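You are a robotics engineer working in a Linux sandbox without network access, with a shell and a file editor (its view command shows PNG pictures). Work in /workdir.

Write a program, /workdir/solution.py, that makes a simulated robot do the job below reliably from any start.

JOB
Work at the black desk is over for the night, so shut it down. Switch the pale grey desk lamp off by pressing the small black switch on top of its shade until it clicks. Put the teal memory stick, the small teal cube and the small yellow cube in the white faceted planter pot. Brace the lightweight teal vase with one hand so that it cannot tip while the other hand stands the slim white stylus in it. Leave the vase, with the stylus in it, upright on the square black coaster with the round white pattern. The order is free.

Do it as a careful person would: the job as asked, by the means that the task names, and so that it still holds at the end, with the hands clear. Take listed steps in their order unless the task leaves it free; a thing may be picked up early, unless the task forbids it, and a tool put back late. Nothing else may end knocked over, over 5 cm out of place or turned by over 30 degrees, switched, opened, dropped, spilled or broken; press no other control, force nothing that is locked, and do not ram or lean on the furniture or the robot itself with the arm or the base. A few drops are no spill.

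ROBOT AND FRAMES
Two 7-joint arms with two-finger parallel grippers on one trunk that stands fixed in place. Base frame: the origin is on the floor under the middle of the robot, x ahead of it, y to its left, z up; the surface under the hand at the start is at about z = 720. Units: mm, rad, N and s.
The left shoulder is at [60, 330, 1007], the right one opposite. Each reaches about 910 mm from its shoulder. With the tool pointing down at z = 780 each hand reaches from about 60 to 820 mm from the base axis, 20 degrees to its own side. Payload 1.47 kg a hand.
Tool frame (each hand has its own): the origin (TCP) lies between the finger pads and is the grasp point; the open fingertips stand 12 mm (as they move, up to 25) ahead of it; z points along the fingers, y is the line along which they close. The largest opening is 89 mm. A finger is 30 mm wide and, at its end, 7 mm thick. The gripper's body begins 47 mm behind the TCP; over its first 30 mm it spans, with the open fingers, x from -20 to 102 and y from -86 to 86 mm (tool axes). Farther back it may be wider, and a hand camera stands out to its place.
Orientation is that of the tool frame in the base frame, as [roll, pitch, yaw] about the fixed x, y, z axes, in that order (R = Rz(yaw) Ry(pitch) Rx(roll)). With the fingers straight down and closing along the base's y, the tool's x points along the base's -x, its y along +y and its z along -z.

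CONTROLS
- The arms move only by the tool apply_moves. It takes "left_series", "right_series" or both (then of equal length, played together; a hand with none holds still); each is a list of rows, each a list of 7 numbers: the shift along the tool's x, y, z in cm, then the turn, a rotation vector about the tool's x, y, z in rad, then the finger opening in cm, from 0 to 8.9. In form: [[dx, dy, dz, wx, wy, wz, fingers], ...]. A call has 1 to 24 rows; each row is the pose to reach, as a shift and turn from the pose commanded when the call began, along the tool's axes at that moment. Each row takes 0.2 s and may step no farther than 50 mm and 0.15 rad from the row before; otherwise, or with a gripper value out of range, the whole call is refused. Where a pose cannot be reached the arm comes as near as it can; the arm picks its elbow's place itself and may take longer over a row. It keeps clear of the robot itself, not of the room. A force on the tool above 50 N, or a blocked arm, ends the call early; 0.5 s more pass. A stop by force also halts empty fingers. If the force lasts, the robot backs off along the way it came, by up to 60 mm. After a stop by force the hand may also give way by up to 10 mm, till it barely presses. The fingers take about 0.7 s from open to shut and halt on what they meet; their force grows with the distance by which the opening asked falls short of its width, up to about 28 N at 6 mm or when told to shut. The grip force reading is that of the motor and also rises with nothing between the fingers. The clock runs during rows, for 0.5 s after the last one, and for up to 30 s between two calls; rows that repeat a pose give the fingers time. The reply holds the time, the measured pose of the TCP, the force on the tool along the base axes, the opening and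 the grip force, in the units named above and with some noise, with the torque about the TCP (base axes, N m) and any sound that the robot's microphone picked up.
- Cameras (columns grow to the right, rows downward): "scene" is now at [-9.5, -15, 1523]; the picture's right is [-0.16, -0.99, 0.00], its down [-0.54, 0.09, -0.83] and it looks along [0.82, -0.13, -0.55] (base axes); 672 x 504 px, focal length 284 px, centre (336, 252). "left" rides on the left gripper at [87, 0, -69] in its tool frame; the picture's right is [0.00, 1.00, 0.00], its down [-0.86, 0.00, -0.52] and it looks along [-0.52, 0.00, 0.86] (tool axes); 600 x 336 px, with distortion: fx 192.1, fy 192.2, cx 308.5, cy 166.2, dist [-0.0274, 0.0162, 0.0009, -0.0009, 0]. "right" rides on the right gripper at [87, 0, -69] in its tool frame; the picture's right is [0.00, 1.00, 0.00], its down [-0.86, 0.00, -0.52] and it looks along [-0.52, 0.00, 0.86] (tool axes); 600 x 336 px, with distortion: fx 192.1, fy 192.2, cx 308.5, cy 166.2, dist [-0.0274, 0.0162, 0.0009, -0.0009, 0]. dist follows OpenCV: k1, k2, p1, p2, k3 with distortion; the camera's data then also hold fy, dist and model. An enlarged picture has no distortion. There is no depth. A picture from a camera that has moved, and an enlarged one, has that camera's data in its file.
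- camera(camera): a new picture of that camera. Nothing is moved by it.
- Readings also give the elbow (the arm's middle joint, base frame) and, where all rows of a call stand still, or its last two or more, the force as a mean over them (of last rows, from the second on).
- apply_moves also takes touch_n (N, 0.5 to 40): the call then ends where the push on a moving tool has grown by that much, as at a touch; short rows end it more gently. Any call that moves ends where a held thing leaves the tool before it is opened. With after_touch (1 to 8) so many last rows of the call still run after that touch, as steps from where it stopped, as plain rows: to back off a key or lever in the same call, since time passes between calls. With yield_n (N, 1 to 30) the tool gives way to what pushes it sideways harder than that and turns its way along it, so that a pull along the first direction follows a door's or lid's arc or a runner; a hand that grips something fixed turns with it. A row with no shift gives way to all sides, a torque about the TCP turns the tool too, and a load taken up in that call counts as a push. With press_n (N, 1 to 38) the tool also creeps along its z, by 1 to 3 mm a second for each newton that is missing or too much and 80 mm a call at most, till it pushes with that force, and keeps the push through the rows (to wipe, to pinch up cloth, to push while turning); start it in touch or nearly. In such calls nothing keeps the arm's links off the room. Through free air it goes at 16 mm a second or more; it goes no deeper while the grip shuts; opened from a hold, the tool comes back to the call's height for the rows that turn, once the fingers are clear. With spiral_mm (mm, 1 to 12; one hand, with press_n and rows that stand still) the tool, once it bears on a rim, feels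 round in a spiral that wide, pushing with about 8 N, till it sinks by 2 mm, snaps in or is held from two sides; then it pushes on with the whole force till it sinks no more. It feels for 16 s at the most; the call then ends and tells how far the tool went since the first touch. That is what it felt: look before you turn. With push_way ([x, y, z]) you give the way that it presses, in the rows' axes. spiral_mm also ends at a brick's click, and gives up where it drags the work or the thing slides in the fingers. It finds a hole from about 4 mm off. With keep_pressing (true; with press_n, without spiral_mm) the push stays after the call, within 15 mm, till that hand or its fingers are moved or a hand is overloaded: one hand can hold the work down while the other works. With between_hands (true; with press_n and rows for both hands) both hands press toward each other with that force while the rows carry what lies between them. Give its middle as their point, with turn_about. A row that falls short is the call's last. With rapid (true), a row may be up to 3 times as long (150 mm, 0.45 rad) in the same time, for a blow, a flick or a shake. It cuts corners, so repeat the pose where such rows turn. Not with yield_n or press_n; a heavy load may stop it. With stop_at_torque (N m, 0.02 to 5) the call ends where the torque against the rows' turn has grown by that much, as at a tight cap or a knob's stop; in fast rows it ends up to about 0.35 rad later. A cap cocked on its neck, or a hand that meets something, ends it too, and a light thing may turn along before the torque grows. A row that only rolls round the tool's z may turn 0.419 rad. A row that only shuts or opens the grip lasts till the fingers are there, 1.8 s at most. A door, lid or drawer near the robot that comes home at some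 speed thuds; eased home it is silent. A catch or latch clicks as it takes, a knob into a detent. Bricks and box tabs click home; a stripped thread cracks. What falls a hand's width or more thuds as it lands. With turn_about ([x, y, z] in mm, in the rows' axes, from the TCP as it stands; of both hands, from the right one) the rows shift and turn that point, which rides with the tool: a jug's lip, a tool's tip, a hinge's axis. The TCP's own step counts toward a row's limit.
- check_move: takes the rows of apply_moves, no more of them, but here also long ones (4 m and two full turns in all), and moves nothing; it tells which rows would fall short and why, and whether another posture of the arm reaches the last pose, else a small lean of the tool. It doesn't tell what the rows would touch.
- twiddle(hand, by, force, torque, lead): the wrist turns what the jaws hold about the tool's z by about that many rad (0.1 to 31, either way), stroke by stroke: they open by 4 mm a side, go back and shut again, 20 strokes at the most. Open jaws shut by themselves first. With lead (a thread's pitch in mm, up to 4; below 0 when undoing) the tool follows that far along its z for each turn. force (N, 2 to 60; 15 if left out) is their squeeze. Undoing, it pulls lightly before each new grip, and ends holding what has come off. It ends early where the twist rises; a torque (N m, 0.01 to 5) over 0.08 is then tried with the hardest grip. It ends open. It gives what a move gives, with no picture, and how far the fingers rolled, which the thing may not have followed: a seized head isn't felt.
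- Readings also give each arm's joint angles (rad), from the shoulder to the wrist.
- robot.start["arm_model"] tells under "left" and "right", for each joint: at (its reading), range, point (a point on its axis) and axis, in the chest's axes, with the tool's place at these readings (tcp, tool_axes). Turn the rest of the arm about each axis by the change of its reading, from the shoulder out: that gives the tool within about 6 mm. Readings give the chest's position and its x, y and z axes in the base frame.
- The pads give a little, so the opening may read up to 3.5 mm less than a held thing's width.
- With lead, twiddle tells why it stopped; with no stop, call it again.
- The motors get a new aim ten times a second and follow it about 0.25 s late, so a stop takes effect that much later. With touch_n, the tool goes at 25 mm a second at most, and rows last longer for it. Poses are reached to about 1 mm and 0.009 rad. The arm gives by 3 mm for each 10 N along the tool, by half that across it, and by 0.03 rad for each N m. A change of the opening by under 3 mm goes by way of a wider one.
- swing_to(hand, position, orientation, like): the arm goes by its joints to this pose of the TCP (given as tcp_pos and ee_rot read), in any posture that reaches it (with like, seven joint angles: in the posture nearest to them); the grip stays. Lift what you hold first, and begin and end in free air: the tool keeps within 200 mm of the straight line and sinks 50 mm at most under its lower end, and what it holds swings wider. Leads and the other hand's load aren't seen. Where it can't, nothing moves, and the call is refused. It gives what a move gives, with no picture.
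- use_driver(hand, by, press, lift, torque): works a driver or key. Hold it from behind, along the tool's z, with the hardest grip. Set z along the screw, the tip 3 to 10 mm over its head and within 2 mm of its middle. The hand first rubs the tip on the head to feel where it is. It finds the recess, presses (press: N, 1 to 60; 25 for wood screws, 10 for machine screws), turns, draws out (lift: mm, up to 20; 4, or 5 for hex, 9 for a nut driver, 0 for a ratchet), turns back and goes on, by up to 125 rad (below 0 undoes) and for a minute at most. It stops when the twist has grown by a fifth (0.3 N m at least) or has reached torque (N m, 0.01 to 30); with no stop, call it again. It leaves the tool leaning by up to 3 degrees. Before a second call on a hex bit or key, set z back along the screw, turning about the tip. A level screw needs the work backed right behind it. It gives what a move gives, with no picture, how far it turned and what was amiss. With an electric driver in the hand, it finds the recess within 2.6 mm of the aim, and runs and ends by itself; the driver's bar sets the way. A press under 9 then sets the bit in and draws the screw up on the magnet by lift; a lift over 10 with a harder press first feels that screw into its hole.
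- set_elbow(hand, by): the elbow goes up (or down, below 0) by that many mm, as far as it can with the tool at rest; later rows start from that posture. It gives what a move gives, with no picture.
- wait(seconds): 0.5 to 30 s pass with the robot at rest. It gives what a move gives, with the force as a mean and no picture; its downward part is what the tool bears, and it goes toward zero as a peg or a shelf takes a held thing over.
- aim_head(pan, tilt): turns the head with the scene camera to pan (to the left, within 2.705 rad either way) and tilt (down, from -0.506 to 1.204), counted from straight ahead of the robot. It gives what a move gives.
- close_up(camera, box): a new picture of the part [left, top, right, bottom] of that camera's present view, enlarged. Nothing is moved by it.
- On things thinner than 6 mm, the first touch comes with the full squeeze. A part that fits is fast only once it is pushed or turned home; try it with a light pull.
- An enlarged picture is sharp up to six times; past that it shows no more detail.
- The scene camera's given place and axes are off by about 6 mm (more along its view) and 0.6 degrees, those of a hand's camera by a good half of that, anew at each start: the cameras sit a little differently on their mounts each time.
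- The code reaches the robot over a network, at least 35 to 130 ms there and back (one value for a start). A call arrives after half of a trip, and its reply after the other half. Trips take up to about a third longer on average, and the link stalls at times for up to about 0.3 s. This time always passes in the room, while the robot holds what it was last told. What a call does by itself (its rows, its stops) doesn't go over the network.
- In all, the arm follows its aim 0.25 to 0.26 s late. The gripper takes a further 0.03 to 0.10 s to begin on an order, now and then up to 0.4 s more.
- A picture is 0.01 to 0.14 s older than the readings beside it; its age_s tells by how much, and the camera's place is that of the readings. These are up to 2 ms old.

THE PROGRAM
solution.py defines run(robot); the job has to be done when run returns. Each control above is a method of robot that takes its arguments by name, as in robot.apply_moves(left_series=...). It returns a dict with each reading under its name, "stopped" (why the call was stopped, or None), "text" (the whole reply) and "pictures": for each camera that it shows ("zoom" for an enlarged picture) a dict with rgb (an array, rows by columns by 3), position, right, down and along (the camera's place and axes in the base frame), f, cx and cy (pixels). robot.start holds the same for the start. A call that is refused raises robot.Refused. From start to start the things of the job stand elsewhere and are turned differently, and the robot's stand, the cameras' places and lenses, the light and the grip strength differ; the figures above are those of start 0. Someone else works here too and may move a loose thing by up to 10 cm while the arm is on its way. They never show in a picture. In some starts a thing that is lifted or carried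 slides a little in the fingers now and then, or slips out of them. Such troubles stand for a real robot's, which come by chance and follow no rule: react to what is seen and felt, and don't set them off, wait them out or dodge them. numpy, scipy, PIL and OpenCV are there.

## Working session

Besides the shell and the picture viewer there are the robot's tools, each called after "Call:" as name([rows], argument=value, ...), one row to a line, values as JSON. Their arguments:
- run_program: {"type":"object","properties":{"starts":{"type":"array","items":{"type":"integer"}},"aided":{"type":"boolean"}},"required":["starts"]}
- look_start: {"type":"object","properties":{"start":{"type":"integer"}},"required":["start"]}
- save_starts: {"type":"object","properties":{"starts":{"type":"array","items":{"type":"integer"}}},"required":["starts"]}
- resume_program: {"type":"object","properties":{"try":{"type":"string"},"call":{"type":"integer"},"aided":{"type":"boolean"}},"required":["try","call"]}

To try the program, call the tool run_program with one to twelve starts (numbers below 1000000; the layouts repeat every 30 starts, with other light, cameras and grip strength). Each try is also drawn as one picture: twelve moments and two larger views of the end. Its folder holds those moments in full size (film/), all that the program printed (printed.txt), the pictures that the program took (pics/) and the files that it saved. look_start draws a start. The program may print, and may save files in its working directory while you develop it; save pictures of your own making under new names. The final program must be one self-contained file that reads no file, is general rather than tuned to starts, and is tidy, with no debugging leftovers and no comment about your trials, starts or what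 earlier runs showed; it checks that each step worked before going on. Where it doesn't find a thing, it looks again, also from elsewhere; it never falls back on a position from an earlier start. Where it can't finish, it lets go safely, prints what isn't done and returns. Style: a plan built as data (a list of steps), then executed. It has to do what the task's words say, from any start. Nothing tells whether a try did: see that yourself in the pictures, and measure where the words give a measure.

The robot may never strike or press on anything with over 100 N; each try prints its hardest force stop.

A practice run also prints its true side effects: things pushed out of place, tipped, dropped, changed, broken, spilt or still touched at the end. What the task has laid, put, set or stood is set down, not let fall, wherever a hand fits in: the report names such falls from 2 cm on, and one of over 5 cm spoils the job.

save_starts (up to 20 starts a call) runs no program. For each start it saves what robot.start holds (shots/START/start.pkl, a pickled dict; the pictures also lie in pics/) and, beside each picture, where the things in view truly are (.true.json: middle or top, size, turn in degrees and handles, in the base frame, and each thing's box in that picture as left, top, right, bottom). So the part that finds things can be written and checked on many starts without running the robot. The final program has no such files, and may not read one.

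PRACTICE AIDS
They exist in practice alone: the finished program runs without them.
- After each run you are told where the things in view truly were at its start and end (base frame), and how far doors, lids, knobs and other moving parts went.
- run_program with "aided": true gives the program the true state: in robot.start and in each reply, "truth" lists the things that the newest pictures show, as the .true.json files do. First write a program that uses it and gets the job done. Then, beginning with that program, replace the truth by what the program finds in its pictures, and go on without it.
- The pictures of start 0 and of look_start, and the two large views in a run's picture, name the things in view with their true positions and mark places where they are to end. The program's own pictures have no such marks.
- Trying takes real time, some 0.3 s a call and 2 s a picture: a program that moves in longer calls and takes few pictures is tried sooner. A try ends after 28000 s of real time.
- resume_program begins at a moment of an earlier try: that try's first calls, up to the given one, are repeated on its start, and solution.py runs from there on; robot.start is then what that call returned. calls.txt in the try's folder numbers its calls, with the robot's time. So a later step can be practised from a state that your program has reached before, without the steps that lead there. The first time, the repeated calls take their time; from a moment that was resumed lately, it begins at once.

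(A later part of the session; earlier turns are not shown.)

Call:
run_program(starts=[0], aided=true)

```text
start 0: the program ran to its end; ended at 281 s after 135 calls; force stops 0; side effects: none; picture: runs/011_start0/film.png
truly, at the start (base frame, mm): memory stick middle [425.0, -111.0, 724.0], turned -102.0 degrees; printed planter middle [654.0, -98.0, 752.0], turned 104.0 degrees; test cube middle [302.0, -164.0, 731.0], turned -117.0 degrees; test cube middle [539.0, -99.0, 731.0], turned -95.0 degrees; printed vase middle [551.0, -315.0, 780.0], turned -164.0 degrees; stylus middle [407.0, -230.0, 724.0], turned 81.0 degrees; coaster middle [640.0, -210.0, 722.0], turned -90.0 degrees; nozzle box middle [398.0, -575.0, 1074.0], turned -86.0 degrees; masking tape roll middle [525.0, -615.0, 1080.0], turned -90.0 degrees
truly, at the end (base frame, mm): memory stick middle [654.0, -97.0, 772.0], turned -119.0 degrees; printed planter middle [654.0, -95.0, 752.0], turned 106.0 degrees; test cube middle [657.0, -91.0, 757.0], turned -102.0 degrees; printed vase middle [638.0, -208.0, 784.0], turned 178.0 degrees; stylus middle [638.0, -204.0, 811.0], turned -69.0 degrees; coaster middle [640.0, -210.0, 722.0], turned -90.0 degrees; nozzle box middle [398.0, -575.0, 1074.0], turned -86.0 degrees; masking tape roll middle [525.0, -615.0, 1080.0], turned -90.0 degrees; mouse middle [462.0, 211.0, 745.0], turned -104.0 degrees; snack wrapper middle [410.0, 470.0, 723.0]; magnet clip middle [612.0, 262.0, 818.0], turned -102.0 degrees; desk up button middle [276.0, -264.0, 688.0], slid to -0.0 (shut 0.0, open 2.0); desk down button middle [276.0, -242.0, 688.0], slid to -0.0 (shut 0.0, open 2.0); laptop middle [653.0, 156.0, 949.0], turned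 -102.0 degrees; mouse pad middle [450.0, 163.0, 721.0], turned -101.0 degrees; magnet clip middle [574.0, 83.0, 818.0], turned -102.0 degrees
truly, parts that move: desk lamp head turns from -25 (shut) to 30 (open) degrees: 28 at the start, 28 to 28.2 on the way, 28.2 at the end; filament printer print head slides from 0 (shut) to 200 (open) mm: 0.2 at the start, 0.2 to 0.2 on the way, 0.2 at the end; desk lamp switch slides from 0 (shut) to 2 (open) mm: -0 at the start, -0 to -0 on the way, -0 at the end; desk lamp arm turns from -40 (shut) to 10 (open) degrees: -25 at the start, -25 to -25 on the way, -25 at the end; desk down button slides from 0 (shut) to 2 (open) mm: -0 at the start, -0 to -0 on the way, -0 at the end; desk up button slides from 0 (shut) to 2 (open) mm: -0 at the start, -0 to -0 on the way, -0 at the end; powered speaker volume dial turns from 0 (shut) to 210 (open) degrees: 0 at the start, 0 to 0 on the way, 0 at the end; game console power button slides from 0 (shut) to 2 (open) mm: -0 at the start, -0 to -0 on the way, -0 at the end
6, -2.7]  
  [124] t=262.3 (0+5s) apply r1 [504.7, -112.8, 787.8] F=[0.07, 0.12, 0.08] w=82.3 q=[0.6, 0.7, -0.6, 2.0, 1.5, 1.6, -2.7]  
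      MOVED printed vase [508.0, -110.0, 780.0] -> [505.0, -110.0, 780.0]
      MOVED stylus [515.0, -110.0, 807.0] -> [501.0, -111.0, 807.0]
  [125] t=263.5 (0+4s) apply r3 [505.5, -111.7, 805.2] F=[0.3, 0.1, -0.7] w=82.3 q=[0.6, 0.7, -0.6, 2.0, 1.5, 1.6, -2.7]  
      MOVED stylus [501.0, -111.0, 807.0] -> [501.0, -110.0, 824.0]
  [126] t=264.9 (0+3s) apply r4 [545.8, -160.5, 804.8] F=[0.0, -0.6, -0.9] w=82.3 q=[0.6, 0.6, -0.6, 2.2, 1.7, 1.4, -2.6]  
      MOVED stylus [501.0, -110.0, 824.0] -> [543.0, -159.0, 824.0]
  [127] camera right pic 24
       seek planter 0.43       seek coaster 0.50    >> glance coaster [638.0, -209.0] -1 err [-2.3, 1.0] 0
  [128] t=267.1 (1+5s) apply r3 [578.1, -184.2, 805.3] F=[-0.2, 0.7, -0.6] w=82.3 q=[0.6, 0.6, -0.6, 2.2, 1.9, 1.3, -2.6]  
      MOVED stylus [543.0, -158.0, 824.0] -> [576.0, -182.0, 824.0]
  [129] t=268.3 (0+3s) apply r3 [636.4, -210.7, 810.1] F=[-0.7, 0.3, -0.4] w=82.3 q=[0.6, 0.6, -0.6, 2.2, 2.3, 1.0, -2.6]  
      MOVED stylus [576.0, -182.0, 824.0] -> [639.0, -205.0, 829.0]
  [130] t=271.3 (0+10s) apply r13 [636.1, -209.4, 792.3] F=[-0.3, -0.6, -0.3] w=82.3 q=[0.6, 0.6, -0.6, 2.2, 2.3, 1.1, -2.6] stopped in row 12 (right hand): the force on the tool changed by as much as was asked; the commanded pose now  
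      MOVED stylus [639.0, -205.0, 829.0] -> [639.0, -204.0, 811.0]
  [131] t=272.3 (0+3s) apply r1 [636.1, -209.4, 792.2] F=[0.13, -0.14, 0.02] w=88.8 q=[0.6, 0.6, -0.6, 2.2, 2.3, 1.1, -2.6]  
  [132] t=274.9 (0+5s) apply r10 [585.5, -249.5, 843.8] F=[-0.9, 1.0, 0.2] w=88.8 q=[0.6, 0.3, -0.7, 2.4, 2.2, 1.0, -2.6]  
== park left
== park right
  [133] t=276.3 (0+3s) apply r1 [585.4, -249.5, 843.7] F=[-0.02, 0.02, -0.08] w=39.6 q=[0.6, 0.3, -0.7, 2.4, 2.2, 1.0, -2.6]  
  [134] t=281.1 (0+9s) apply r19 [331.7, -330.6, 1049.2] F=[0.2, -0.6, -0.2] w=39.6 q=[0.3, -0.7, -0.2, 2.4, -0.2, 1.5, -2.3]  
  [135] close_up scene pic 25
       seek vase 0.75       seek planter 0.96       seek coaster 0.72       seek stylus 0.59       seek yellow cube 0.26       seek teal cube 0.32       seek memory stick 0.44    >> survey vase [640.0, -211.0] 0 err [2.5, -2.7] 0; planter [651.0, -95.0] 16 err [-3.2, -0.3] 0; coaster [639.0, -210.0] 2 err [-0.5, -0.2] -0 stowed ['memory stick', 'stylus', 'teal cube', 'yellow cube'] lead y [0.0, 1.0, 3.0, 4.0, 9.0, 13.0, 10.0]
The desk is shut down.
```

```bash
cd /workdir && cat /tmp/off_all.txt; grep -v "MOVED stylus" runs/011_start0/printed.txt | sed -e 's/ q=\[[^]]*\]//' | cut -c1-260
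```

```text
  [1] aim_head  pic 0
  [2] camera scene pic 1
  [3] close_up scene pic 2
    >> find_desk (array([ 292.1, -406.1,    0. ]), 0.8)
== switch_lamp_off
  [4] t=3.8 (0+4s) apply r1 [327.0, -329.8, 1229.3] F=[-0.06, 0.12, 0.01] w=39.9  
  [5] t=9.9 (1+8s) apply r24 [692.1, -273.0, 1435.9] F=[-0.1, 0.8, -0.5] w=39.9  
  [6] t=10.9 (0+3s) apply r2 [708.9, -267.0, 1438.5] F=[-0.2, 0.9, 0.0] w=39.9  
  [7] t=12.1 (0+2s) apply r1 [708.9, -267.9, 1438.0] F=[0.09, 0.09, 0.18] w=88.9  
  [8] camera right pic 3
    >> calibrate [0. 0. 0.]
    >> sight_switch 1
  [9] t=13.8 (1+3s) apply r1 [708.9, -267.8, 1438.0] F=[-0.04, -0.05, -0.01] w=39.9  
  [10] t=16.3 (1+5s) apply r5 [640.4, -238.3, 1422.8] F=[-0.2, -0.3, -0.6] w=39.9  
  [11] camera right pic 4
    >> sight_switch 1
    >> align_desk (array([ 748.6, -244.3, 1423.9]), array([ 280.7, -398.9,    0. ]), array([-11.4,   7.2,   0. ]), [{'name': 'desk lamp switch', 'centre': [751.0, -247.0, 1421.0], 'handles': [[750.0, -247.0, 1423.0]], 'moves': 'slides', 'axis': [0.36, 0.21, -0
  [12] t=18.7 (1+4s) apply r4 [719.9, -253.4, 1461.3] F=[0.2, 0.2, 0.3] w=39.9  
  [13] t=20.0 (0+3s) apply r1 [719.8, -253.0, 1461.4] F=[0.16, -0.02, 0.16] w=0.0  
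  [14] camera right pic 5
    >> lamp_glow 0.837
  [15] t=21.3 (0+3s) apply r3 [725.9, -248.6, 1438.9] F=[-0.6, -0.1, 0.2] w=0.0  
  [16] t=25.0 (0+9s) apply r20 [728.5, -245.8, 1431.3] F=[-0.7, 0.5, 2.0] w=0.0 stopped in row 16 (right hand): the force on the tool changed by as much as was asked; the commanded pose now  ['heard: click']
  [17] t=26.4 (0+6s) apply r4 [725.7, -248.3, 1439.2] F=[-0.4, -0.2, 1.2] w=0.0  
  [18] t=27.8 (0+3s) apply r3 [717.3, -253.2, 1462.0] F=[0.2, 0.5, -1.2] w=0.0  
  [19] camera right pic 6
    >> lamp_glow 0.602
== stow teal cube
== park left
== park right
  [20] close_up scene pic 7
       seek vase 0.98       seek planter 0.91       seek coaster 0.98       seek stylus 0.99       seek yellow cube 0.83       seek teal cube 0.97       seek memory stick 0.96    >> survey vase [551.0, -316.0] 0 err [0.2, -1.3] -0; planter [651.0, -98.0] 15 er
== pick teal cube  
  [21] t=41.9 (10+28s) apply r20 [300.6, -166.9, 831.4] F=[0.2, -0.7, -0.3] w=40.0  
  [22] camera right pic 8
       seek vase 0.00       seek planter 0.00       seek teal cube 0.96    >> glance teal cube [304.0, -162.0] 65 err [2.2, 1.9] 2 lead y [1.0, 1.0, 3.0, -0.0, 3.0, 3.0, 1.0]
  [23] t=44.1 (1+5s) apply r5 [303.4, -161.6, 768.9] F=[0.2, -0.1, 0.4] w=40.0  
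  [24] t=46.0 (0+3s) apply r6 [304.9, -162.1, 755.8] F=[-1.0, -0.1, 0.7] w=40.0  
  [25] t=47.1 (0+5s) apply r1 [304.9, -162.3, 756.0] F=[0.08, -0.02, 0.39] w=21.8  
      MOVED test cube [302.0, -164.0, 731.0] -> [302.0, -161.0, 731.0]
  [26] t=48.5 (0+8s) apply r4 [304.0, -162.4, 791.0] F=[-0.2, 0.7, 0.5] w=21.8  
  [27] t=53.4 (2+12s) apply r11 [441.1, -267.7, 1052.3] F=[-0.2, -0.6, 0.1] w=21.8  
  [28] t=57.8 (0+14s) apply r17 [623.0, -105.5, 846.2] F=[0.7, -0.1, 0.4] w=21.8  
  [29] camera right pic 9
       seek vase 0.68       seek planter 0.98    >> glance planter [654.0, -95.0] 15 err [0.4, 2.9] -0
  [30] t=60.0 (1+11s) apply r3 [656.0, -95.2, 833.6] F=[0.8, 0.0, 0.4] w=21.8  
  [31] t=65.4 (0+29s) apply r24 [655.0, -95.7, 768.2] F=[-0.3, -0.7, 0.8] w=21.8  
  [32] t=66.2 (0+5s) apply r1 [654.8, -94.7, 765.2] F=[0.4, 0.6, 0.5] w=21.8  
  [33] t=67.2 (0+5s) apply r1 [654.9, -94.6, 765.3] F=[0.01, -0.31, -0.03] w=28.8  
      MOVED printed planter [654.0, -98.0, 752.0] -> [654.0, -95.0, 752.0]
  [34] t=69.6 (0+17s) apply r9 [628.1, -105.0, 846.3] F=[-0.4, 0.1, 0.7] w=28.8  
  [35] camera right pic 10
    >> seen_in_planter (np.True_, [('printed planter', [654.0, -95.0, 752.0], 0), ('test cube', [652.0, -93.0, 735.0], 0), ('test cube', [539.0, -99.0, 731.0], 0)])
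== stow yellow cube
== pick yellow cube  
  [36] t=74.8 (2+32s) apply r15 [536.6, -100.6, 829.7] F=[-0.2, -0.5, 0.6] w=40.2  
  [37] camera right pic 11
       seek vase 0.08       seek planter 0.94       seek yellow cube 0.74    >> glance yellow cube [542.0, -100.0] 86 err [2.7, -1.1] 1 lead y [1.0, 1.0, 3.0, -0.0, 3.0, 3.0, 1.0]
  [38] t=77.6 (2+5s) apply r4 [541.7, -101.3, 772.3] F=[0.7, -0.7, 0.5] w=40.2  
  [39] t=79.6 (0+5s) apply r7 [541.3, -98.2, 755.4] F=[0.0, -0.3, 1.2] w=40.2  
  [40] t=80.6 (0+3s) apply r1 [541.3, -98.2, 755.3] F=[0.03, 0.08, 0.02] w=21.9  
  [41] t=82.0 (0+6s) apply r4 [542.0, -100.3, 789.7] F=[0.3, -0.8, -0.1] w=21.9  
  [42] t=84.7 (1+9s) apply r4 [657.7, -75.8, 853.8] F=[0.6, -0.3, -1.3] w=21.9  
  [43] camera right pic 12
       seek vase 0.08       seek planter 0.86    >> glance planter [655.0, -98.0] 16 err [1.5, -3.1] 0
  [44] t=87.0 (1+14s) apply r3 [653.0, -111.7, 835.7] F=[0.0, 0.0, -0.4] w=21.9  
  [45] t=92.1 (0+16s) apply r24 [655.4, -97.9, 782.7] F=[-0.3, 0.2, 0.7] w=21.9 stopped in row 22 (right hand): the force on the tool changed by as much as was asked; the commanded pose now  
  [46] t=93.1 (0+5s) apply r1 [655.4, -97.9, 782.7] F=[-0.11, 0.05, 0.26] w=28.8  
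  [47] t=95.5 (0+6s) apply r9 [658.9, -81.3, 851.0] F=[0.2, 0.3, 0.3] w=28.8  
  [48] camera right pic 13
    >> seen_in_planter (np.True_, [('printed planter', [654.0, -95.0, 752.0], 0), ('test cube', [653.0, -93.0, 735.0], 0), ('test cube', [657.0, -92.0, 757.0], 0)])
== stow memory stick
== pick memory stick  
  [49] t=99.4 (2+12s) apply r7 [422.3, -113.3, 819.2] F=[0.6, 0.4, 0.7] w=35.9  
  [50] camera right pic 14
       seek vase 0.12       seek planter 0.74       seek memory stick 0.98    >> glance memory stick [427.0, -112.0] 79 err [2.2, -1.0] 1 lead y [1.0, 1.0, 1.0, -0.0, 3.0, 3.0, 1.0]
  [51] t=102.9 (2+5s) apply r4 [427.4, -111.5, 762.1] F=[-0.2, 0.1, -0.6] w=35.9  
  [52] t=105.4 (0+5s) apply r8 [427.3, -112.7, 744.5] F=[-0.5, -0.6, 1.1] w=35.9 stopped in row 8 (right hand): the force on the tool changed by as much as was asked; the commanded pose now l 
  [53] t=106.2 (0+4s) apply r1 [426.4, -112.7, 746.0] F=[0.5, 0.2, -0.1] w=35.9  
  [54] t=107.2 (0+2s) apply r1 [426.6, -112.7, 746.1] F=[0.27, -0.03, 0.06] w=18.1  
  [55] t=108.6 (0+4s) apply r4 [426.4, -112.5, 779.8] F=[-0.5, 0.1, -1.0] w=18.1  
  [56] t=111.8 (1+9s) apply r7 [663.9, -84.5, 851.9] F=[0.5, -0.8, -1.0] w=18.1  
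  [57] camera right pic 15
       seek vase 0.05       seek planter 0.76    >> glance planter [655.0, -99.0] 16 err [0.7, -3.7] -0
  [58] t=114.1 (1+6s) apply r3 [648.6, -111.9, 836.3] F=[-0.5, 0.1, -0.1] w=18.1  
  [59] t=118.1 (0+15s) apply r24 [652.0, -103.2, 797.0] F=[-0.2, 0.1, 0.3] w=18.1 stopped in row 17 (right hand): the force on the tool changed by as much as was asked; the commanded pose now  
  [60] t=119.1 (0+7s) apply r1 [651.9, -103.2, 796.9] F=[0.05, -0.12, 0.08] w=24.9  
  [61] t=121.1 (0+5s) apply r7 [660.7, -85.4, 850.5] F=[0.0, 0.1, -0.1] w=24.9  
  [62] camera right pic 16
    >> seen_in_planter (np.True_, [('memory stick', [654.0, -97.0, 772.0], 0), ('printed planter', [654.0, -95.0, 752.0], 0)])
== stand_stylus
== carry_vase [ 507. -111.  720.]
  [63] t=136.7 (12+26s) apply r18 [488.7, -291.2, 835.5] F=[0.2, -0.5, 0.9] w=24.9  
  [64] t=138.2 (0+3s) apply r1 [488.8, -291.6, 835.0] F=[0.17, -0.02, 0.03] w=88.8  
  [65] camera right pic 17
       seek planter 0.88       seek vase 0.97    >> glance vase [552.0, -312.0] 0 err [1.5, 2.6] -0
  [66] t=140.8 (2+7s) apply r5 [550.0, -312.9, 810.3] F=[-0.2, -0.1, -0.1] w=88.8  
  [67] t=142.3 (0+4s) apply r4 [549.0, -311.4, 788.1] F=[0.0, 0.0, 0.5] w=88.8  
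  [68] t=143.8 (0+6s) apply r1 [548.9, -311.3, 788.3] F=[-0.1, -0.04, -0.01] w=82.3  
      MOVED printed vase [551.0, -315.0, 780.0] -> [553.0, -313.0, 780.0]
  [69] t=145.0 (0+4s) apply r3 [550.2, -311.7, 804.7] F=[1.0, 0.2, 0.2] w=82.3  
  [70] t=146.2 (0+5s) apply r3 [562.6, -258.7, 805.4] F=[1.2, -0.9, -0.7] w=82.3  
  [71] t=147.6 (0+4s) apply r4 [538.8, -186.0, 803.9] F=[-0.4, 0.4, 0.4] w=82.3  
  [72] t=149.0 (0+3s) apply r4 [504.9, -111.8, 806.1] F=[1.1, 0.2, 0.2] w=82.3  
  [73] t=151.9 (0+8s) apply r13 [503.8, -111.9, 788.4] F=[0.3, -0.2, -0.2] w=82.3 stopped in row 11 (right hand): the force on the tool changed by as much as was asked; the commanded pose now  
  [74] t=153.2 (0+3s) apply r1 [504.0, -111.8, 788.5] F=[0.06, 0.03, 0.05] w=88.9  
  [75] t=155.8 (0+4s) apply r10 [442.5, -133.9, 838.9] F=[0.4, -0.6, -0.4] w=88.9  
== pick stylus  
  [76] t=161.1 (1+6s) apply r18 [396.1, -312.5, 821.5] F=[0.6, -0.5, 0.3] w=25.9  
  [77] t=163.8 (1+4s) apply r7 [394.6, -313.2, 819.9] F=[-0.2, -0.3, -0.8] w=25.9  
  [78] t=166.2 (1+3s) apply r6 [394.3, -312.0, 822.2] F=[0.3, 0.8, 0.4] w=25.9  
  [79] t=168.7 (1+4s) apply r6 [395.0, -312.2, 821.7] F=[0.2, -0.2, 0.2] w=25.9  
== pick stylus  
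  [80] t=172.4 (3+5s) apply r6 [406.8, -231.1, 820.6] F=[0.3, 0.1, -0.4] w=25.9  
  [81] camera right pic 18
       seek vase 0.08       seek planter 0.62       seek stylus 1.00    >> glance stylus [410.0, -233.0] 80 err [2.4, -2.8] -1 lead y [1.0, 1.0, 1.0, -0.0, 3.0, 3.0, 1.0]
  [82] t=175.9 (2+6s) apply r4 [410.4, -234.0, 760.7] F=[-1.1, 0.2, -0.6] w=25.9  
  [83] t=178.2 (0+7s) apply r7 [410.7, -230.5, 745.0] F=[0.5, 0.5, 0.2] w=25.9 stopped in row 7 (right hand): the force on the tool changed by as much as was asked; the commanded pose now l 
  [84] t=179.0 (0+4s) apply r1 [410.4, -231.9, 746.0] F=[0.7, 0.7, 1.0] w=25.9  
  [85] t=180.0 (0+3s) apply r1 [410.4, -231.8, 745.9] F=[0.16, -0.17, -0.03] w=8.5  
  [86] t=181.6 (0+5s) apply r4 [409.9, -232.4, 780.4] F=[-0.2, 0.5, 0.1] w=8.5  
== put_aside
  [87] t=186.2 (3+13s) apply r9 [438.3, -251.0, 791.5] F=[0.3, -0.3, 0.1] w=8.5  
  [88] t=187.3 (0+5s) apply r2 [438.7, -250.9, 770.9] F=[1.6, 0.1, 0.2] w=8.5  
  [89] t=190.4 (0+9s) apply r12 [437.5, -251.6, 745.8] F=[0.4, 0.2, 1.0] w=8.5 stopped in row 12 (right hand): the force on the tool changed by as much as was asked; the commanded pose now  
  [90] t=191.4 (0+3s) apply r1 [437.5, -251.6, 745.8] F=[0.28, -0.13, -0.11] w=20.2  
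  [91] t=193.0 (0+3s) apply r5 [437.0, -251.0, 803.9] F=[-0.8, -0.1, 0.0] w=20.2  
== pick stylus  
  [92] t=195.5 (1+5s) apply r3 [502.2, -305.8, 821.3] F=[0.0, -0.5, 0.6] w=27.4  
  [93] camera right pic 19
       seek vase 0.50       seek planter 0.13       seek stylus 1.00    >> glance stylus [440.0, -250.0] 140 err [2.9, 1.1] -0 lead y [1.0, 1.0, 1.0, -0.0, 3.0, 3.0, 1.0]
  [94] t=199.3 (3+8s) apply r4 [492.8, -293.0, 764.3] F=[-0.2, -0.5, 0.7] w=27.4  
  [95] t=201.7 (0+8s) apply r8 [490.9, -292.6, 747.6] F=[0.6, 0.3, 1.0] w=27.4 stopped in row 8 (right hand): the force on the tool changed by as much as was asked; the commanded pose now l 
  [96] t=202.5 (0+4s) apply r1 [490.9, -292.6, 748.6] F=[0.3, 0.5, -0.3] w=27.4  
  [97] t=203.7 (0+3s) apply r1 [490.8, -292.5, 748.5] F=[-0.17, 0.14, 0.5] w=8.5  
  [98] t=205.1 (0+4s) apply r4 [490.4, -293.2, 782.6] F=[-0.8, -0.3, 0.7] w=8.5  
  [99] t=212.0 (2+16s) apply r23 [510.8, -136.3, 1017.7] F=[0.1, 1.0, 0.6] w=8.5  
== brace_vase 
  [100] t=213.3 (0+4s) apply l1 [327.0, 330.2, 1229.5] F=[0.04, 0.32, 0.28] w=39.3  
  [101] t=219.8 (1+15s) apply l24 [394.5, 45.8, 969.3] F=[-0.2, -0.1, -0.4] w=39.3  
  [102] t=222.2 (0+5s) apply l9 [430.6, -112.1, 828.2] F=[-0.9, 0.1, -0.3] w=39.3  
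  [103] t=223.4 (0+2s) apply l1 [430.7, -111.4, 827.9] F=[0.07, -0.11, 0.14] w=88.9  
  [104] camera left pic 20
       seek planter 0.60       seek vase 0.96    >> glance vase [511.0, -111.0] 0 err [3.8, 0.1] 0
  [105] t=226.3 (1+5s) apply l6 [508.0, -109.4, 812.1] F=[-0.3, -0.2, 0.5] w=88.9  
  [106] t=228.0 (0+6s) apply l1 [507.7, -110.0, 813.2] F=[0.06, 0.23, 1.97] w=66.3  
== lower_stylus [-141.   -0.   55.] [-1. -0.  0.]
  [107] camera left pic 21
    >> sight_stylus (array([ 511.9, -109.6,  840. ]), 'tip', array([-141.1,   -0.4,   54.6]), array([-143.4,   -0.4,   56.7]), 'down', array([-0.98, -0.  ,  0.21]), array([-0.98, -0.  ,  0.21]), 'middle', array([ 506. , -111.1,  948.6]), [('printed vase', [508
  [108] t=229.3 (0+8s) apply r2 [517.1, -135.3, 1007.6] F=[-0.2, -0.7, -0.7] w=8.5  
  [109] t=232.3 (0+13s) apply r12 [517.6, -134.2, 972.4] F=[0.2, 0.8, 0.1] w=8.5  
  [110] t=236.5 (0+20s) apply r18 [518.1, -136.8, 884.7] F=[-0.3, -0.7, -0.5] w=8.5  
  [111] t=239.1 (0+13s) apply r12 [517.3, -134.8, 875.1] F=[0.8, -0.2, 1.0] w=8.5 stopped in row 10 (right hand): the force on the tool changed by as much as was asked; the commanded pose now  
  [112] t=240.1 (0+4s) apply r1 [517.2, -134.8, 875.0] F=[-0.09, -0.01, -0.05] w=28.5  
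  [113] t=241.5 (0+5s) apply r4 [524.1, -177.7, 884.1] F=[-0.6, 0.7, 0.0] w=28.5  
  [114] t=242.4 (0+3s) apply l1 [507.6, -109.9, 813.2] F=[-0.07, 0.04, 0.56] w=88.7  
  [115] t=244.1 (0+3s) apply l5 [432.6, -109.1, 828.0] F=[-0.5, 0.3, 0.0] w=88.7  
  [116] camera left pic 22
    >> seen_in_vase (np.True_, [('printed vase', [508.0, -110.0, 780.0], 0), ('stylus', [515.0, -110.0, 807.0], 90)])
== park left
  [117] t=245.5 (0+2s) apply l1 [432.8, -108.7, 828.0] F=[0.2, 0.34, 0.06] w=40.3  
  [118] t=251.5 (1+9s) apply l20 [333.0, 329.7, 1050.1] F=[0.3, -0.1, 0.3] w=40.3  
== carry_vase [ 640. -211.  724.]
  [119] t=255.3 (3+6s) apply r2 [521.8, -176.0, 837.2] F=[0.2, 0.1, -0.6] w=28.5  
  [120] t=256.6 (0+2s) apply r1 [521.5, -176.5, 837.3] F=[0.0, -0.08, -0.03] w=88.8  
  [121] camera right pic 23
       seek planter 0.91       seek vase 0.85    >> glance vase [505.0, -110.0] 0 err [-3.0, 0.4] 0
  [122] t=259.4 (1+4s) apply r6 [507.5, -111.4, 810.3] F=[0.4, 0.9, 0.5] w=88.8  
  [123] t=260.8 (0+2s) apply r4 [504.7, -112.5, 787.6] F=[-0.3, 0.7, 0.8] w=88.8  
  [124] t=262.3 (0+5s) apply r1 [504.7, -112.8, 787.8] F=[0.07, 0.12, 0.08] w=82.3  
      MOVED printed vase [508.0, -110.0, 780.0] -> [505.0, -110.0, 780.0]
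  [125] t=263.5 (0+4s) apply r3 [505.5, -111.7, 805.2] F=[0.3, 0.1, -0.7] w=82.3  
  [126] t=264.9 (0+3s) apply r4 [545.8, -160.5, 804.8] F=[0.0, -0.6, -0.9] w=82.3  
  [127] camera right pic 24
       seek planter 0.43       seek coaster 0.50    >> glance coaster [638.0, -209.0] -1 err [-2.3, 1.0] 0
  [128] t=267.1 (1+5s) apply r3 [578.1, -184.2, 805.3] F=[-0.2, 0.7, -0.6] w=82.3  
  [129] t=268.3 (0+3s) apply r3 [636.4, -210.7, 810.1] F=[-0.7, 0.3, -0.4] w=82.3  
  [130] t=271.3 (0+10s) apply r13 [636.1, -209.4, 792.3] F=[-0.3, -0.6, -0.3] w=82.3 stopped in row 12 (right hand): the force on the tool changed by as much as was asked; the commanded pose now  
  [131] t=272.3 (0+3s) apply r1 [636.1, -209.4, 792.2] F=[0.13, -0.14, 0.02] w=88.8  
  [132] t=274.9 (0+5s) apply r10 [585.5, -249.5, 843.8] F=[-0.9, 1.0, 0.2] w=88.8  
== park left
== park right
  [133] t=276.3 (0+3s) apply r1 [585.4, -249.5, 843.7] F=[-0.02, 0.02, -0.08] w=39.6  
  [134] t=281.1 (0+9s) apply r19 [331.7, -330.6, 1049.2] F=[0.2, -0.6, -0.2] w=39.6  
  [135] close_up scene pic 25
       seek vase 0.75       seek planter 0.96       seek coaster 0.72       seek stylus 0.59       seek yellow cube 0.26       seek teal cube 0.32       seek memory stick 0.44    >> survey vase [640.0, -211.0] 0 err [2.5, -2.7] 0; planter [651.0, -95.0] 16 err
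The desk is shut down.
```

View /workdir/runs/011_start0/film.png

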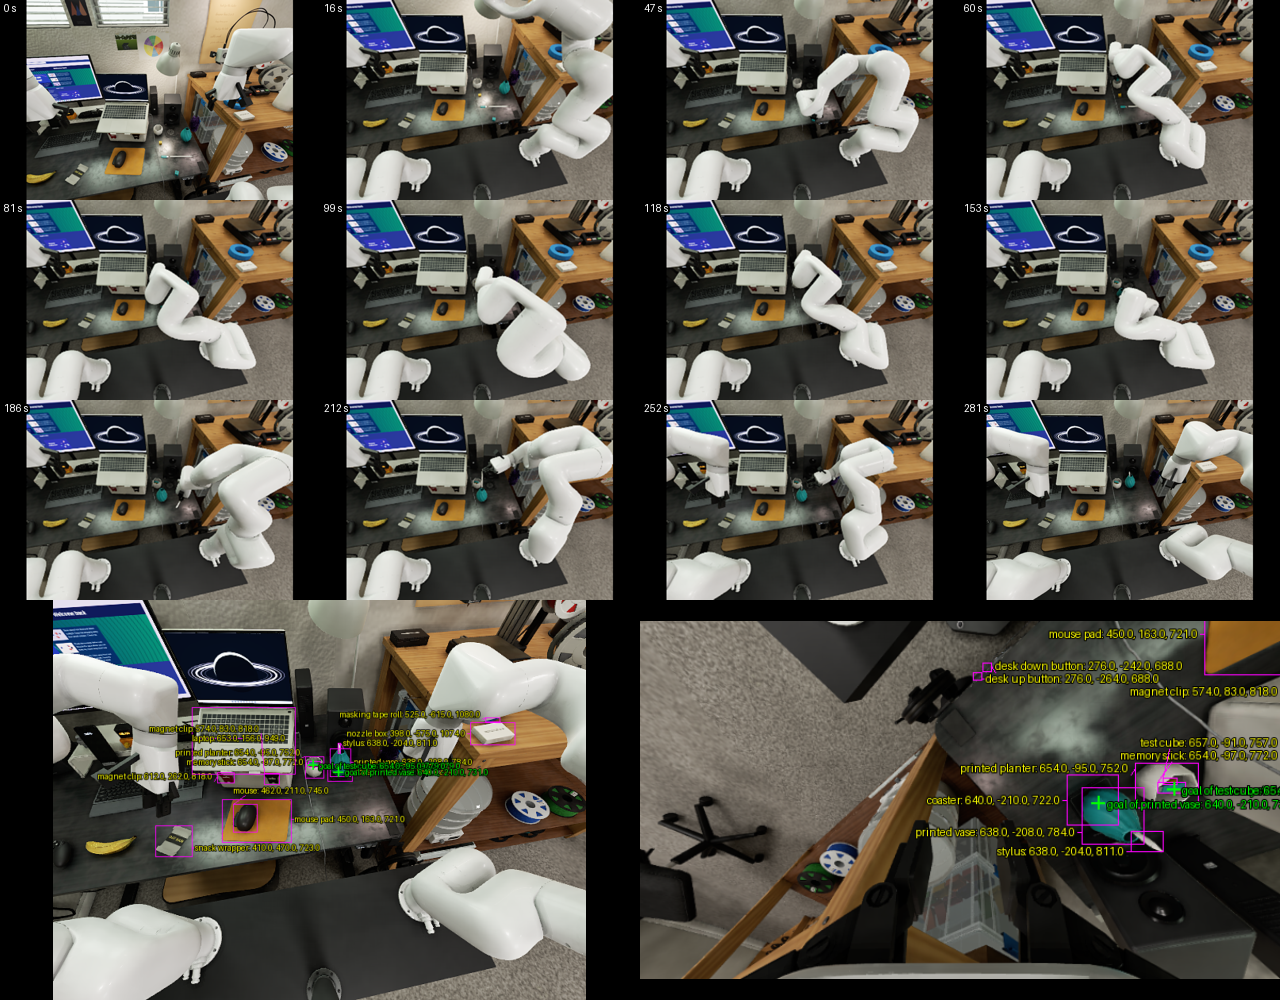

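```bash
cd /workdir; pgrep -af offline; cat /tmp/off_all.txt /tmp/a.txt /tmp/b.txt | cut -c1-330; ls runs/011_start0/pics | head -20; grep -n "\[7[5-9]\]\|\[80\]" runs/011_start0/printed.txt | cut -c1-200; cat dev/w2.py dev/w3.py dev/data.py
```

```text
1 ok sim 286 cpu 85 calls 208 swings 0 {'gap': -4.3, 'lead': 6.0, 'strain': 0.3} short 0 ['', '[ 355. -270.  720.]', '[ 590. -160.  724.]', '[ 590. -160.  724.]', '[ 590. -160.  724.]', '[ 590. -160.  724.]', '[ 590. -160.  724.]', '[ 590. -160.  724.]', '[ 590. -160.  724.]', '[ 590. -160.  724.]'] ['Setback: the right fingers 
3 ok sim 277 cpu 87 calls 195 swings 0 {'gap': 16.1, 'lead': 9.2, 'strain': 0.9} short 3 ['[ 510. -110.  720.]', '[ 624. -224.  724.]', '[ 624. -224.  724.]', '[ 624. -224.  724.]', '[ 624. -224.  724.]', '[ 624. -224.  724.]', '[ 624. -224.  724.]', '[ 624. -224.  724.]', '[ 624. -224.  724.]'] ['Setback: the right fingers miss
5 ok sim 289 cpu 86 calls 201 swings 2 {'gap': 13.7, 'lead': -5.5, 'strain': 0.3} short 0 ['[ 370. -110.  720.]', '[ 640. -210.  724.]', '[ 640. -210.  724.]', '[ 640. -210.  724.]', '[ 640. -210.  724.]', '[ 640. -210.  724.]', '[ 640. -210.  724.]', '[ 640. -210.  724.]', '[ 640. -210.  724.]'] ['Setback: the right fingers mis
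7 ok sim 294 cpu 113 calls 210 swings 0 {'gap': -5.0, 'lead': 14.1, 'strain': 0.4} short 0 ['[370. -45. 720.]', '', '[634. -33. 724.]', '[634. -33. 724.]', '[634. -33. 724.]', '[634. -33. 724.]', '[634. -33. 724.]', '[634. -33. 724.]', '[634. -33. 724.]', '[634. -33. 724.]'] ['Setback: the right fingers missed the vase.', 'Setba
9 ok sim 285 cpu 89 calls 197 swings 1 {'gap': 13.0, 'lead': 16.8, 'strain': 0.2} short 0 ['[285. -95. 720.]', '[ 594. -214.  724.]', '[ 594. -214.  724.]', '[ 594. -214.  724.]', '[ 594. -214.  724.]', '[ 594. -214.  724.]', '[ 594. -214.  724.]', '[ 594. -214.  724.]', '[ 594. -214.  724.]'] ['Setback: the right fingers missed
11 ok sim 287 cpu 115 calls 202 swings 0 {'gap': 12.4, 'lead': -4.8, 'strain': 0.8} short 0 ['[ 405. -110.  720.]', '[ 640. -210.  724.]', '[ 640. -210.  724.]', '[ 640. -210.  724.]', '[ 640. -210.  724.]', '[ 640. -210.  724.]', '[ 640. -210.  724.]', '[ 640. -210.  724.]', '[ 640. -210.  724.]'] ['Setback: the right fingers m
13 ok sim 297 cpu 116 calls 201 swings 0 {'gap': 7.5, 'lead': -7.3, 'strain': 0.4} short 0 ['[390. -10. 720.]', '[523. -51. 724.]', '[523. -51. 724.]', '[523. -51. 724.]', '[523. -51. 724.]', '[523. -51. 724.]', '[523. -51. 724.]', '[523. -51. 724.]', '[523. -51. 724.]'] ['Setback: the right fingers missed the vase.', 'Setback: 
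15 ok sim 275 cpu 102 calls 199 swings 1 {'gap': -60.5, 'lead': 11.9, 'strain': 0.5} short 0 ['[335. -60. 720.]', '[ 611. -243.  724.]', '[ 611. -243.  724.]', '[ 611. -243.  724.]', '[ 611. -243.  724.]', '[ 611. -243.  724.]', '[ 611. -243.  724.]', '[ 611. -243.  724.]', '[ 611. -243.  724.]'] ['Setback: the right fingers mis
17 ok sim 301 cpu 83 calls 208 swings 1 {'gap': -4.3, 'lead': 5.5, 'strain': 0.1} short 0 ['', '[370.  95. 720.]', '[698.   8. 724.]', '[698.   8. 724.]', '[698.   8. 724.]', '[698.   8. 724.]', '[698.   8. 724.]', '[698.   8. 724.]', '[698.   8. 724.]', '[698.   8. 724.]'] ['Setback: the right fingers missed the vase.', 'Setbac
19 ok sim 299 cpu 81 calls 202 swings 1 {'gap': 12.9, 'lead': 3.9, 'strain': 0.3} short 0 ['[ 335. -185.  720.]', '[643. -65. 724.]', '[643. -65. 724.]', '[643. -65. 724.]', '[643. -65. 724.]', '[643. -65. 724.]', '[643. -65. 724.]', '[643. -65. 724.]', '[643. -65. 724.]'] ['Setback: the right fingers missed the vase.', 'Setback
21 ok sim 291 cpu 55 calls 200 swings 2 {'gap': 14.8, 'lead': 24.3, 'strain': 0.2} short 0 ['[ 405. -110.  720.]', '[ 638. -156.  724.]', '[ 638. -156.  724.]', '[ 638. -156.  724.]', '[ 638. -156.  724.]', '[ 638. -156.  724.]', '[ 638. -156.  724.]', '[ 638. -156.  724.]', '[ 638. -156.  724.]'] ['Setback: the right fingers mi
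23 ok sim 300 cpu 65 calls 202 swings 2 {'gap': 11.0, 'lead': -10.4, 'strain': 0.4} short 0 ['[285. -10. 720.]', '[ 582. -234.  724.]', '[ 582. -234.  724.]', '[ 582. -234.  724.]', '[ 582. -234.  724.]', '[ 582. -234.  724.]', '[ 582. -234.  724.]', '[ 582. -234.  724.]', '[ 582. -234.  724.]'] ['Setback: the right fingers miss
25 ok sim 254 cpu 78 calls 184 swings 0 {'gap': 10.4, 'lead': 10.4, 'strain': 0.1} short 0 ['[ 587. -207.  724.]', '[ 587. -207.  724.]', '[ 587. -207.  724.]', '[ 587. -207.  724.]', '[ 587. -207.  724.]', '[ 587. -207.  724.]', '[ 587. -207.  724.]', '[ 587. -207.  724.]'] ['Setback: the right fingers missed the vase.', 'Setba
27 ok sim 306 cpu 120 calls 203 swings 0 {'gap': 8.6, 'lead': 15.8, 'strain': 0.4} short 0 ['[285. -10. 720.]', '[ 569. -208.  724.]', '[ 569. -208.  724.]', '[ 569. -208.  724.]', '[ 569. -208.  724.]', '[ 569. -208.  724.]', '[ 569. -208.  724.]', '[ 569. -208.  724.]', '[ 569. -208.  724.]'] ['Setback: the right fingers misse
0 ok sim 269 cpu 69 calls 197 swings 0 {'gap': 15.8, 'lead': 11.9, 'strain': 0.8} short 0 ['[ 475. -110.  720.]', '[ 640. -210.  724.]', '[ 640. -210.  724.]', '[ 640. -210.  724.]', '[ 640. -210.  724.]', '[ 640. -210.  724.]', '[ 640. -210.  724.]', '[ 640. -210.  724.]', '[ 640. -210.  724.]'] ['Setback: the right fingers mis
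2 ok sim 277 cpu 87 calls 196 swings 0 {'gap': 2.9, 'lead': 2.9, 'strain': 0.2} short 0 ['[ 285. -165.  720.]', '[ 590. -160.  724.]', '[ 590. -160.  724.]', '[ 590. -160.  724.]', '[ 590. -160.  724.]', '[ 590. -160.  724.]', '[ 590. -160.  724.]', '[ 590. -160.  724.]', '[ 590. -160.  724.]'] ['Setback: the right fingers misse
4 ok sim 297 cpu 91 calls 206 swings 0 {'gap': 14.6, 'lead': -22.7, 'strain': 0.1} short 0 ['[335. -45. 720.]', '[672.   3. 724.]', '[672.   3. 724.]', '[672.   3. 724.]', '[672.   3. 724.]', '[672.   3. 724.]', '[672.   3. 724.]', '[672.   3. 724.]', '[672.   3. 724.]'] ['Setback: the right hand has no room to take the yellow c
6 ok sim 279 cpu 76 calls 198 swings 0 {'gap': 6.0, 'lead': 50.2, 'strain': 0.3} short 0 ['[ 475. -220.  720.]', '[ 640. -110.  724.]', '[ 640. -110.  724.]', '[ 640. -110.  724.]', '[ 640. -110.  724.]', '[ 640. -110.  724.]', '[ 640. -110.  724.]', '[ 640. -110.  724.]', '[ 640. -110.  724.]'] ['Setback: the right fingers miss
8 ok sim 264 cpu 75 calls 185 swings 0 {'gap': 18.3, 'lead': 26.3, 'strain': 0.0} short 0 ['[ 640. -237.  724.]', '[ 640. -237.  724.]', '[ 640. -237.  724.]', '[ 640. -237.  724.]', '[ 640. -237.  724.]', '[ 640. -237.  724.]', '[ 640. -237.  724.]', '[ 640. -237.  724.]'] ['Setback: the right fingers missed the vase.', 'Setbac
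10 ok sim 279 cpu 92 calls 200 swings 2 {'gap': 16.7, 'lead': 25.6, 'strain': 0.8} short 0 ['[405.  45. 720.]', '[ 640. -160.  724.]', '[ 640. -160.  724.]', '[ 640. -160.  724.]', '[ 640. -160.  724.]', '[ 640. -160.  724.]', '[ 640. -160.  724.]', '[ 640. -160.  724.]', '[ 640. -160.  724.]'] ['Setback: the right fingers misse
12 ok sim 276 cpu 141 calls 200 swings 1 {'gap': 15.8, 'lead': 2.4, 'strain': 0.2} short 0 ['[370. -10. 720.]', '[ 640. -110.  724.]', '[ 640. -110.  724.]', '[ 640. -110.  724.]', '[ 640. -110.  724.]', '[ 640. -110.  724.]', '[ 640. -110.  724.]', '[ 640. -110.  724.]', '[ 640. -110.  724.]'] ['Setback: the right fingers misse
14 ok sim 273 cpu 106 calls 196 swings 0 {'gap': 12.6, 'lead': -12.5, 'strain': 0.2} short 0 ['[ 440. -310.  720.]', '[ 640. -410.  724.]', '[ 640. -410.  724.]', '[ 640. -410.  724.]', '[ 640. -410.  724.]', '[ 640. -410.  724.]', '[ 640. -410.  724.]', '[ 640. -410.  724.]', '[ 640. -410.  724.]'] ['Setback: the right fingers 
16 ok sim 304 cpu 110 calls 200 swings 0 {'gap': 13.2, 'lead': 2.0, 'strain': 0.2} short 0 ['[405. -60. 720.]', '[ 640. -160.  724.]', '[ 640. -160.  724.]', '[ 640. -160.  724.]', '[ 640. -160.  724.]', '[ 640. -160.  724.]', '[ 640. -160.  724.]', '[ 640. -160.  724.]', '[ 640. -160.  724.]'] ['Setback: the right fingers misse
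18 ok sim 265 cpu 75 calls 196 swings 2 {'gap': 10.8, 'lead': 12.9, 'strain': 0.4} short 0 ['[285.  45. 720.]', '[ 553. -136.  724.]', '[ 553. -136.  724.]', '[ 553. -136.  724.]', '[ 553. -136.  724.]', '[ 553. -136.  724.]', '[ 553. -136.  724.]', '[ 553. -136.  724.]', '[ 553. -136.  724.]'] ['Setback: the right fingers misse
20 ok sim 310 cpu 78 calls 216 swings 3 {'gap': -4.3, 'lead': 23.0, 'strain': 0.6} short 0 ['', '[ 320. -235.  720.]', '[ 536. -115.  724.]', '[ 536. -115.  724.]', '[ 536. -115.  724.]', '[ 536. -115.  724.]', '[ 536. -115.  724.]', '[ 536. -115.  724.]', '[ 536. -115.  724.]', '[ 536. -115.  724.]'] ['Setback: the right finger
22 ok sim 257 cpu 48 calls 183 swings 0 {'gap': 20.2, 'lead': -6.0, 'strain': 0.7} short 0 ['[ 590. -260.  724.]', '[ 590. -260.  724.]', '[ 590. -260.  724.]', '[ 590. -260.  724.]', '[ 590. -260.  724.]', '[ 590. -260.  724.]', '[ 590. -260.  724.]', '[ 590. -260.  724.]'] ['Setback: the right fingers missed the vase.', 'Setba
24 ok sim 295 cpu 89 calls 203 swings 3 {'gap': 15.8, 'lead': 4.2, 'strain': 0.0} short 0 ['[405. -60. 720.]', '[ 640. -160.  724.]', '[ 640. -160.  724.]', '[ 640. -160.  724.]', '[ 640. -160.  724.]', '[ 640. -160.  724.]', '[ 640. -160.  724.]', '[ 640. -160.  724.]', '[ 640. -160.  724.]'] ['Setback: the right fingers missed
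26 ok sim 279 cpu 109 calls 198 swings 0 {'gap': 11.9, 'lead': 1.6, 'strain': 0.2} short 0 ['[ 355. -110.  720.]', '[ 479. -173.  724.]', '[ 479. -173.  724.]', '[ 479. -173.  724.]', '[ 479. -173.  724.]', '[ 479. -173.  724.]', '[ 479. -173.  724.]', '[ 479. -173.  724.]', '[ 479. -173.  724.]'] ['Setback: the right fingers mi
28 ok sim 277 cpu 102 calls 197 swings 0 {'gap': 18.4, 'lead': 9.2, 'strain': 0.1} short 0 ['[ 355. -270.  720.]', '[ 590. -160.  724.]', '[ 590. -160.  724.]', '[ 590. -160.  724.]', '[ 590. -160.  724.]', '[ 590. -160.  724.]', '[ 590. -160.  724.]', '[ 590. -160.  724.]', '[ 590. -160.  724.]'] ['Setback: the right fingers mi
000_left.json
000_left.png
000_right.json
000_right.png
000_scene.json
000_scene.png
002_scene.json
002_scene.png
003_zoom.json
003_zoom.png
009_right.json
009_right.png
013_right.json
013_right.png
016_right.json
016_right.png
022_right.json
022_right.png
023_zoom.json
023_zoom.png
107:  [75] t=155.8 (0+4s) apply r10 [442.5, -133.9, 838.9] F=[0.4, -0.6, -0.4] w=88.9 q=[1.5, 0.9, -0.9, 2.9, 0.1, -1.3, 0.8]  
109:  [76] t=161.1 (1+6s) apply r18 [396.1, -312.5, 821.5] F=[0.6, -0.5, 0.3] w=25.9 q=[1.9, 0.4, -1.9, 2.7, 0.9, 0.8, 1.0]  
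110:  [77] t=163.8 (1+4s) apply r7 [394.6, -313.2, 819.9] F=[-0.2, -0.3, -0.8] w=25.9 q=[1.9, 0.5, -1.9, 2.7, 0.9, 0.9, 1.0]  
111:  [78] t=166.2 (1+3s) apply r6 [394.3, -312.0, 822.2] F=[0.3, 0.8, 0.4] w=25.9 q=[1.9, 0.5, -1.9, 2.7, 0.9, 0.9, 1.0]  
112:  [79] t=168.7 (1+4s) apply r6 [395.0, -312.2, 821.7] F=[0.2, -0.2, 0.2] w=25.9 q=[1.9, 0.5, -1.9, 2.7, 0.9, 0.9, 1.0]  
114:  [80] t=172.4 (3+5s) apply r6 [406.8, -231.1, 820.6] F=[0.3, 0.1, -0.4] w=25.9 q=[2.0, 0.5, -1.7, 2.6, 0.8, 0.8, 1.4]  
from v5 import *
p=[14.4,0,6.6,-23.8,14.8,7,14,8.6,-24.8]
for run in runs():
    if run.startswith('009'): continue
    items=[]
    for n in notes(run):
        if run=='010_start31' and n['time']>178: break
        if n['what'][:2]!=['spot','right'] or n['what'][2] in('coaster','vase'): continue
        name=n['what'][2]; t=n['T'][name]; v=View(loadpic(n['file'])); T=tool_of(n,'right')
        sc,th=find_thing(v,name,np.array(t['centre']),30,lambda p:np.ones(len(p),bool))
        per={'planter':2*np.pi/7,'memory stick':2*np.pi,'stylus':2*np.pi}.get(name,np.pi/2)
        F=Thing(name,at_height(t['centre'],720),th.yaw).frame
        if name=='planter':
            ys=np.radians(np.arange(0,52,2)); 
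            best=max((settle(v,LOOKS[name].guises[0],lambda s:np.array([shifted(Thing(name,F[:3,3],x[3]).frame,T[:3,:3]@x[:3]) for x in s]),[(0,0,z,y) for y in ys],(1,1,1,.03),4) for z in(-6,0,6)),key=lambda f:f[0]); items.append((name,best[0],best[1][:3]))
        else:
            best=max((settle(v,g,lambda s:np.array([shifted(F,T[:3,:3]@x) for x in s]),[(0,0,z) for z in(-6,0,6)],(1,1,1),4) for g in LOOKS[name].guises),key=lambda f:f[0]); items.append((name,*best))
    print(run,' '.join(f'{a[:4]}{b:.2f}{c.round(1).tolist()}' for a,b,c in items))
    print('   median',np.median([c for a,b,c in items],0).round(1),'planter',np.median([c for a,b,c in items if a=='planter'],0).round(1))
    for h in('right','left'):
        pic=loadpic(f'/workdir/runs/{run}/pics/000_{h}.png'); v=View(pic)
        st=pickle.load(open(f"/workdir/shots/{int(run.split('start')[1])%30}/start.pkl",'rb')); R=tool_of(st,h)[:3,:3]
        s,o=max((settle(v,make(p),fr(pose(R,v.position-R@(87,0,-69))),[np.array([-.52,0,.86])*d],(1,1,1),5) for d in(-9,-3,3,9)),key=lambda f:f[0]); print('   fingers',h,round(s,2),o.round(1))
"replay the Watcher on saved pictures"
from data import *
S=load_src('55'); globals().update(S)
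def watcher(n):
    s=int(n['run'].split('start')[1]); st=pickle.load(open(f'/workdir/shots/{s%30}/start.pkl','rb'))
    class R: start=st
    w=Watcher(R); w.readings.update({k:v for k,v in n.items() if k.startswith(('left','right'))}); w.move_desk(n['true_desk']); w.stowed=set(n['stowed'])
    w.things={k:Thing(k,v[:3],v[3]) for k,v in n['things'].items()}
    w.look=w.look_closely=lambda *a: View(loadpic(n['file'])); return w
def err(n,name,th):
    t=n['T'].get(name); return f"{name.replace('memory ','')[:6]}({th.foot[0]-t['centre'][0]:.0f},{th.foot[1]-t['centre'][1]:.0f})" if t else name+'?'
seek0=Watcher.seek; SC=[]
def seek(self,v,name,*a):
    r=seek0(self,v,name,*a); SC.append(f"{name.replace('memory ','')[:3]}{r[0]:.2f}"+('' if r[1] else '-')); return r
Watcher.seek=seek
if __name__=='__main__':
 kinds=sys.argv[1:]
 for run in runs():
  for n in notes(run):
    k=n['what'][0]
    if k not in kinds: continue
    w=watcher(n); t0=time.time(); SC.clear(); out=''
    if k=='switch':
        l=w.sight_switch(w.look()); g=carry(n['true_desk'],SWITCH_PLACE); out=[(p+d*((g-p)@d)-g).round(1) for p,d in l]
    if k=='glow': out=w.lamp_glow()
    if k=='survey': w.survey(); out=' '.join(err(n,a,b) for a,b in w.things.items())+f' stowed {len(w.stowed)}/{len(n["stowed"])}'
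    if k=='spot':
        if n['what'][2] not in w.things: continue
        old=dict(w.things); th=w.glance(*n['what'][1:]); out=(err(n,n['what'][2],th) if th else 'NONE '+n['what'][2])+' '+' '.join('moved '+err(n,a,b) for a,b in w.things.items() if b is not old[a])
    if k=='inplanter': out={a:w.seen_in_planter(a) for a in('teal cube','yellow cube')},n['what'][1]
    if k=='invase': out=w.seen_in_vase('left')
    if k=='hanging':
        m,tip,down=w.sight_stylus(np.array(n['what'][1]),np.array(n['what'][2])); out=(m-n['T']['vase']['centre']).round(1),(carry(w.tool('right'),tip)-n['T']['stylus']['centre']).round(1),(tip-n['what'][1]).round(1),(down-n['what'][2]).round(3)
    print(n['tag'][4:],f'{time.time()-t0:.1f}s',out,' '.join(SC))
"the saved pictures with truth"
import sys,os,glob,time; sys.path.insert(0,'/workdir/dev')
from util import *
def load_src(upto='99'):
    S={}; exec(compile(''.join(open(f).read() for f in sorted(glob.glob('/workdir/src/*.py')) if os.path.basename(f)[:2]<=upto),'src','exec'),S); return S
TN={'memory stick':'memory stick','printed planter':'planter','printed vase':'vase','stylus':'stylus','coaster':'coaster'}
def named(truth,cubes):
    out={TN[t['name']]:t for t in truth if t['name'] in TN}; c=[t for t in truth if t['name']=='test cube']
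    if len(c)==2 and cubes: out.update(zip(cubes,c))
    return out
def notes(run):
    pics=[f for f in sorted(glob.glob(f'/workdir/runs/{run}/pics/*.png')) if '/000_' not in f]; s=int(run.split('start')[1])
    a,t=stand(s); desk=np.eye(4); desk[:3,:3]=Rz(a); desk[:3,3]=t+Rz(a)@[280,-395,0]; cubes=None
    for l in open(f'/workdir/runs/{run}/state.jsonl'):
        n=json.loads(l); n['file']=pics[n['pic']-1]; n['true_desk']=desk; n['T']=named(n.get('truth',[]),n.get('cubes')); n['run']=run; n['tag']=run+'/'+os.path.basename(n['file'])[:-4]; yield n
def runs(): return [os.path.basename(os.path.dirname(f)) for f in sorted(glob.glob('/workdir/runs/*/state.jsonl')) if os.path.basename(os.path.dirname(f))>='008']
def draw(S,view,marks,frame,im,col=(255,0,255),k=1):
    for m in marks:
        on,_=S['outlines'](view.pixels(S['carry'](frame,m.corners))[None],48)
        for p in on[0]: cv2.circle(im,tuple(np.clip((p+.5)*k-.5,-999,9999).round().astype(int)),0 if k<3 else 1,col,-1)
```

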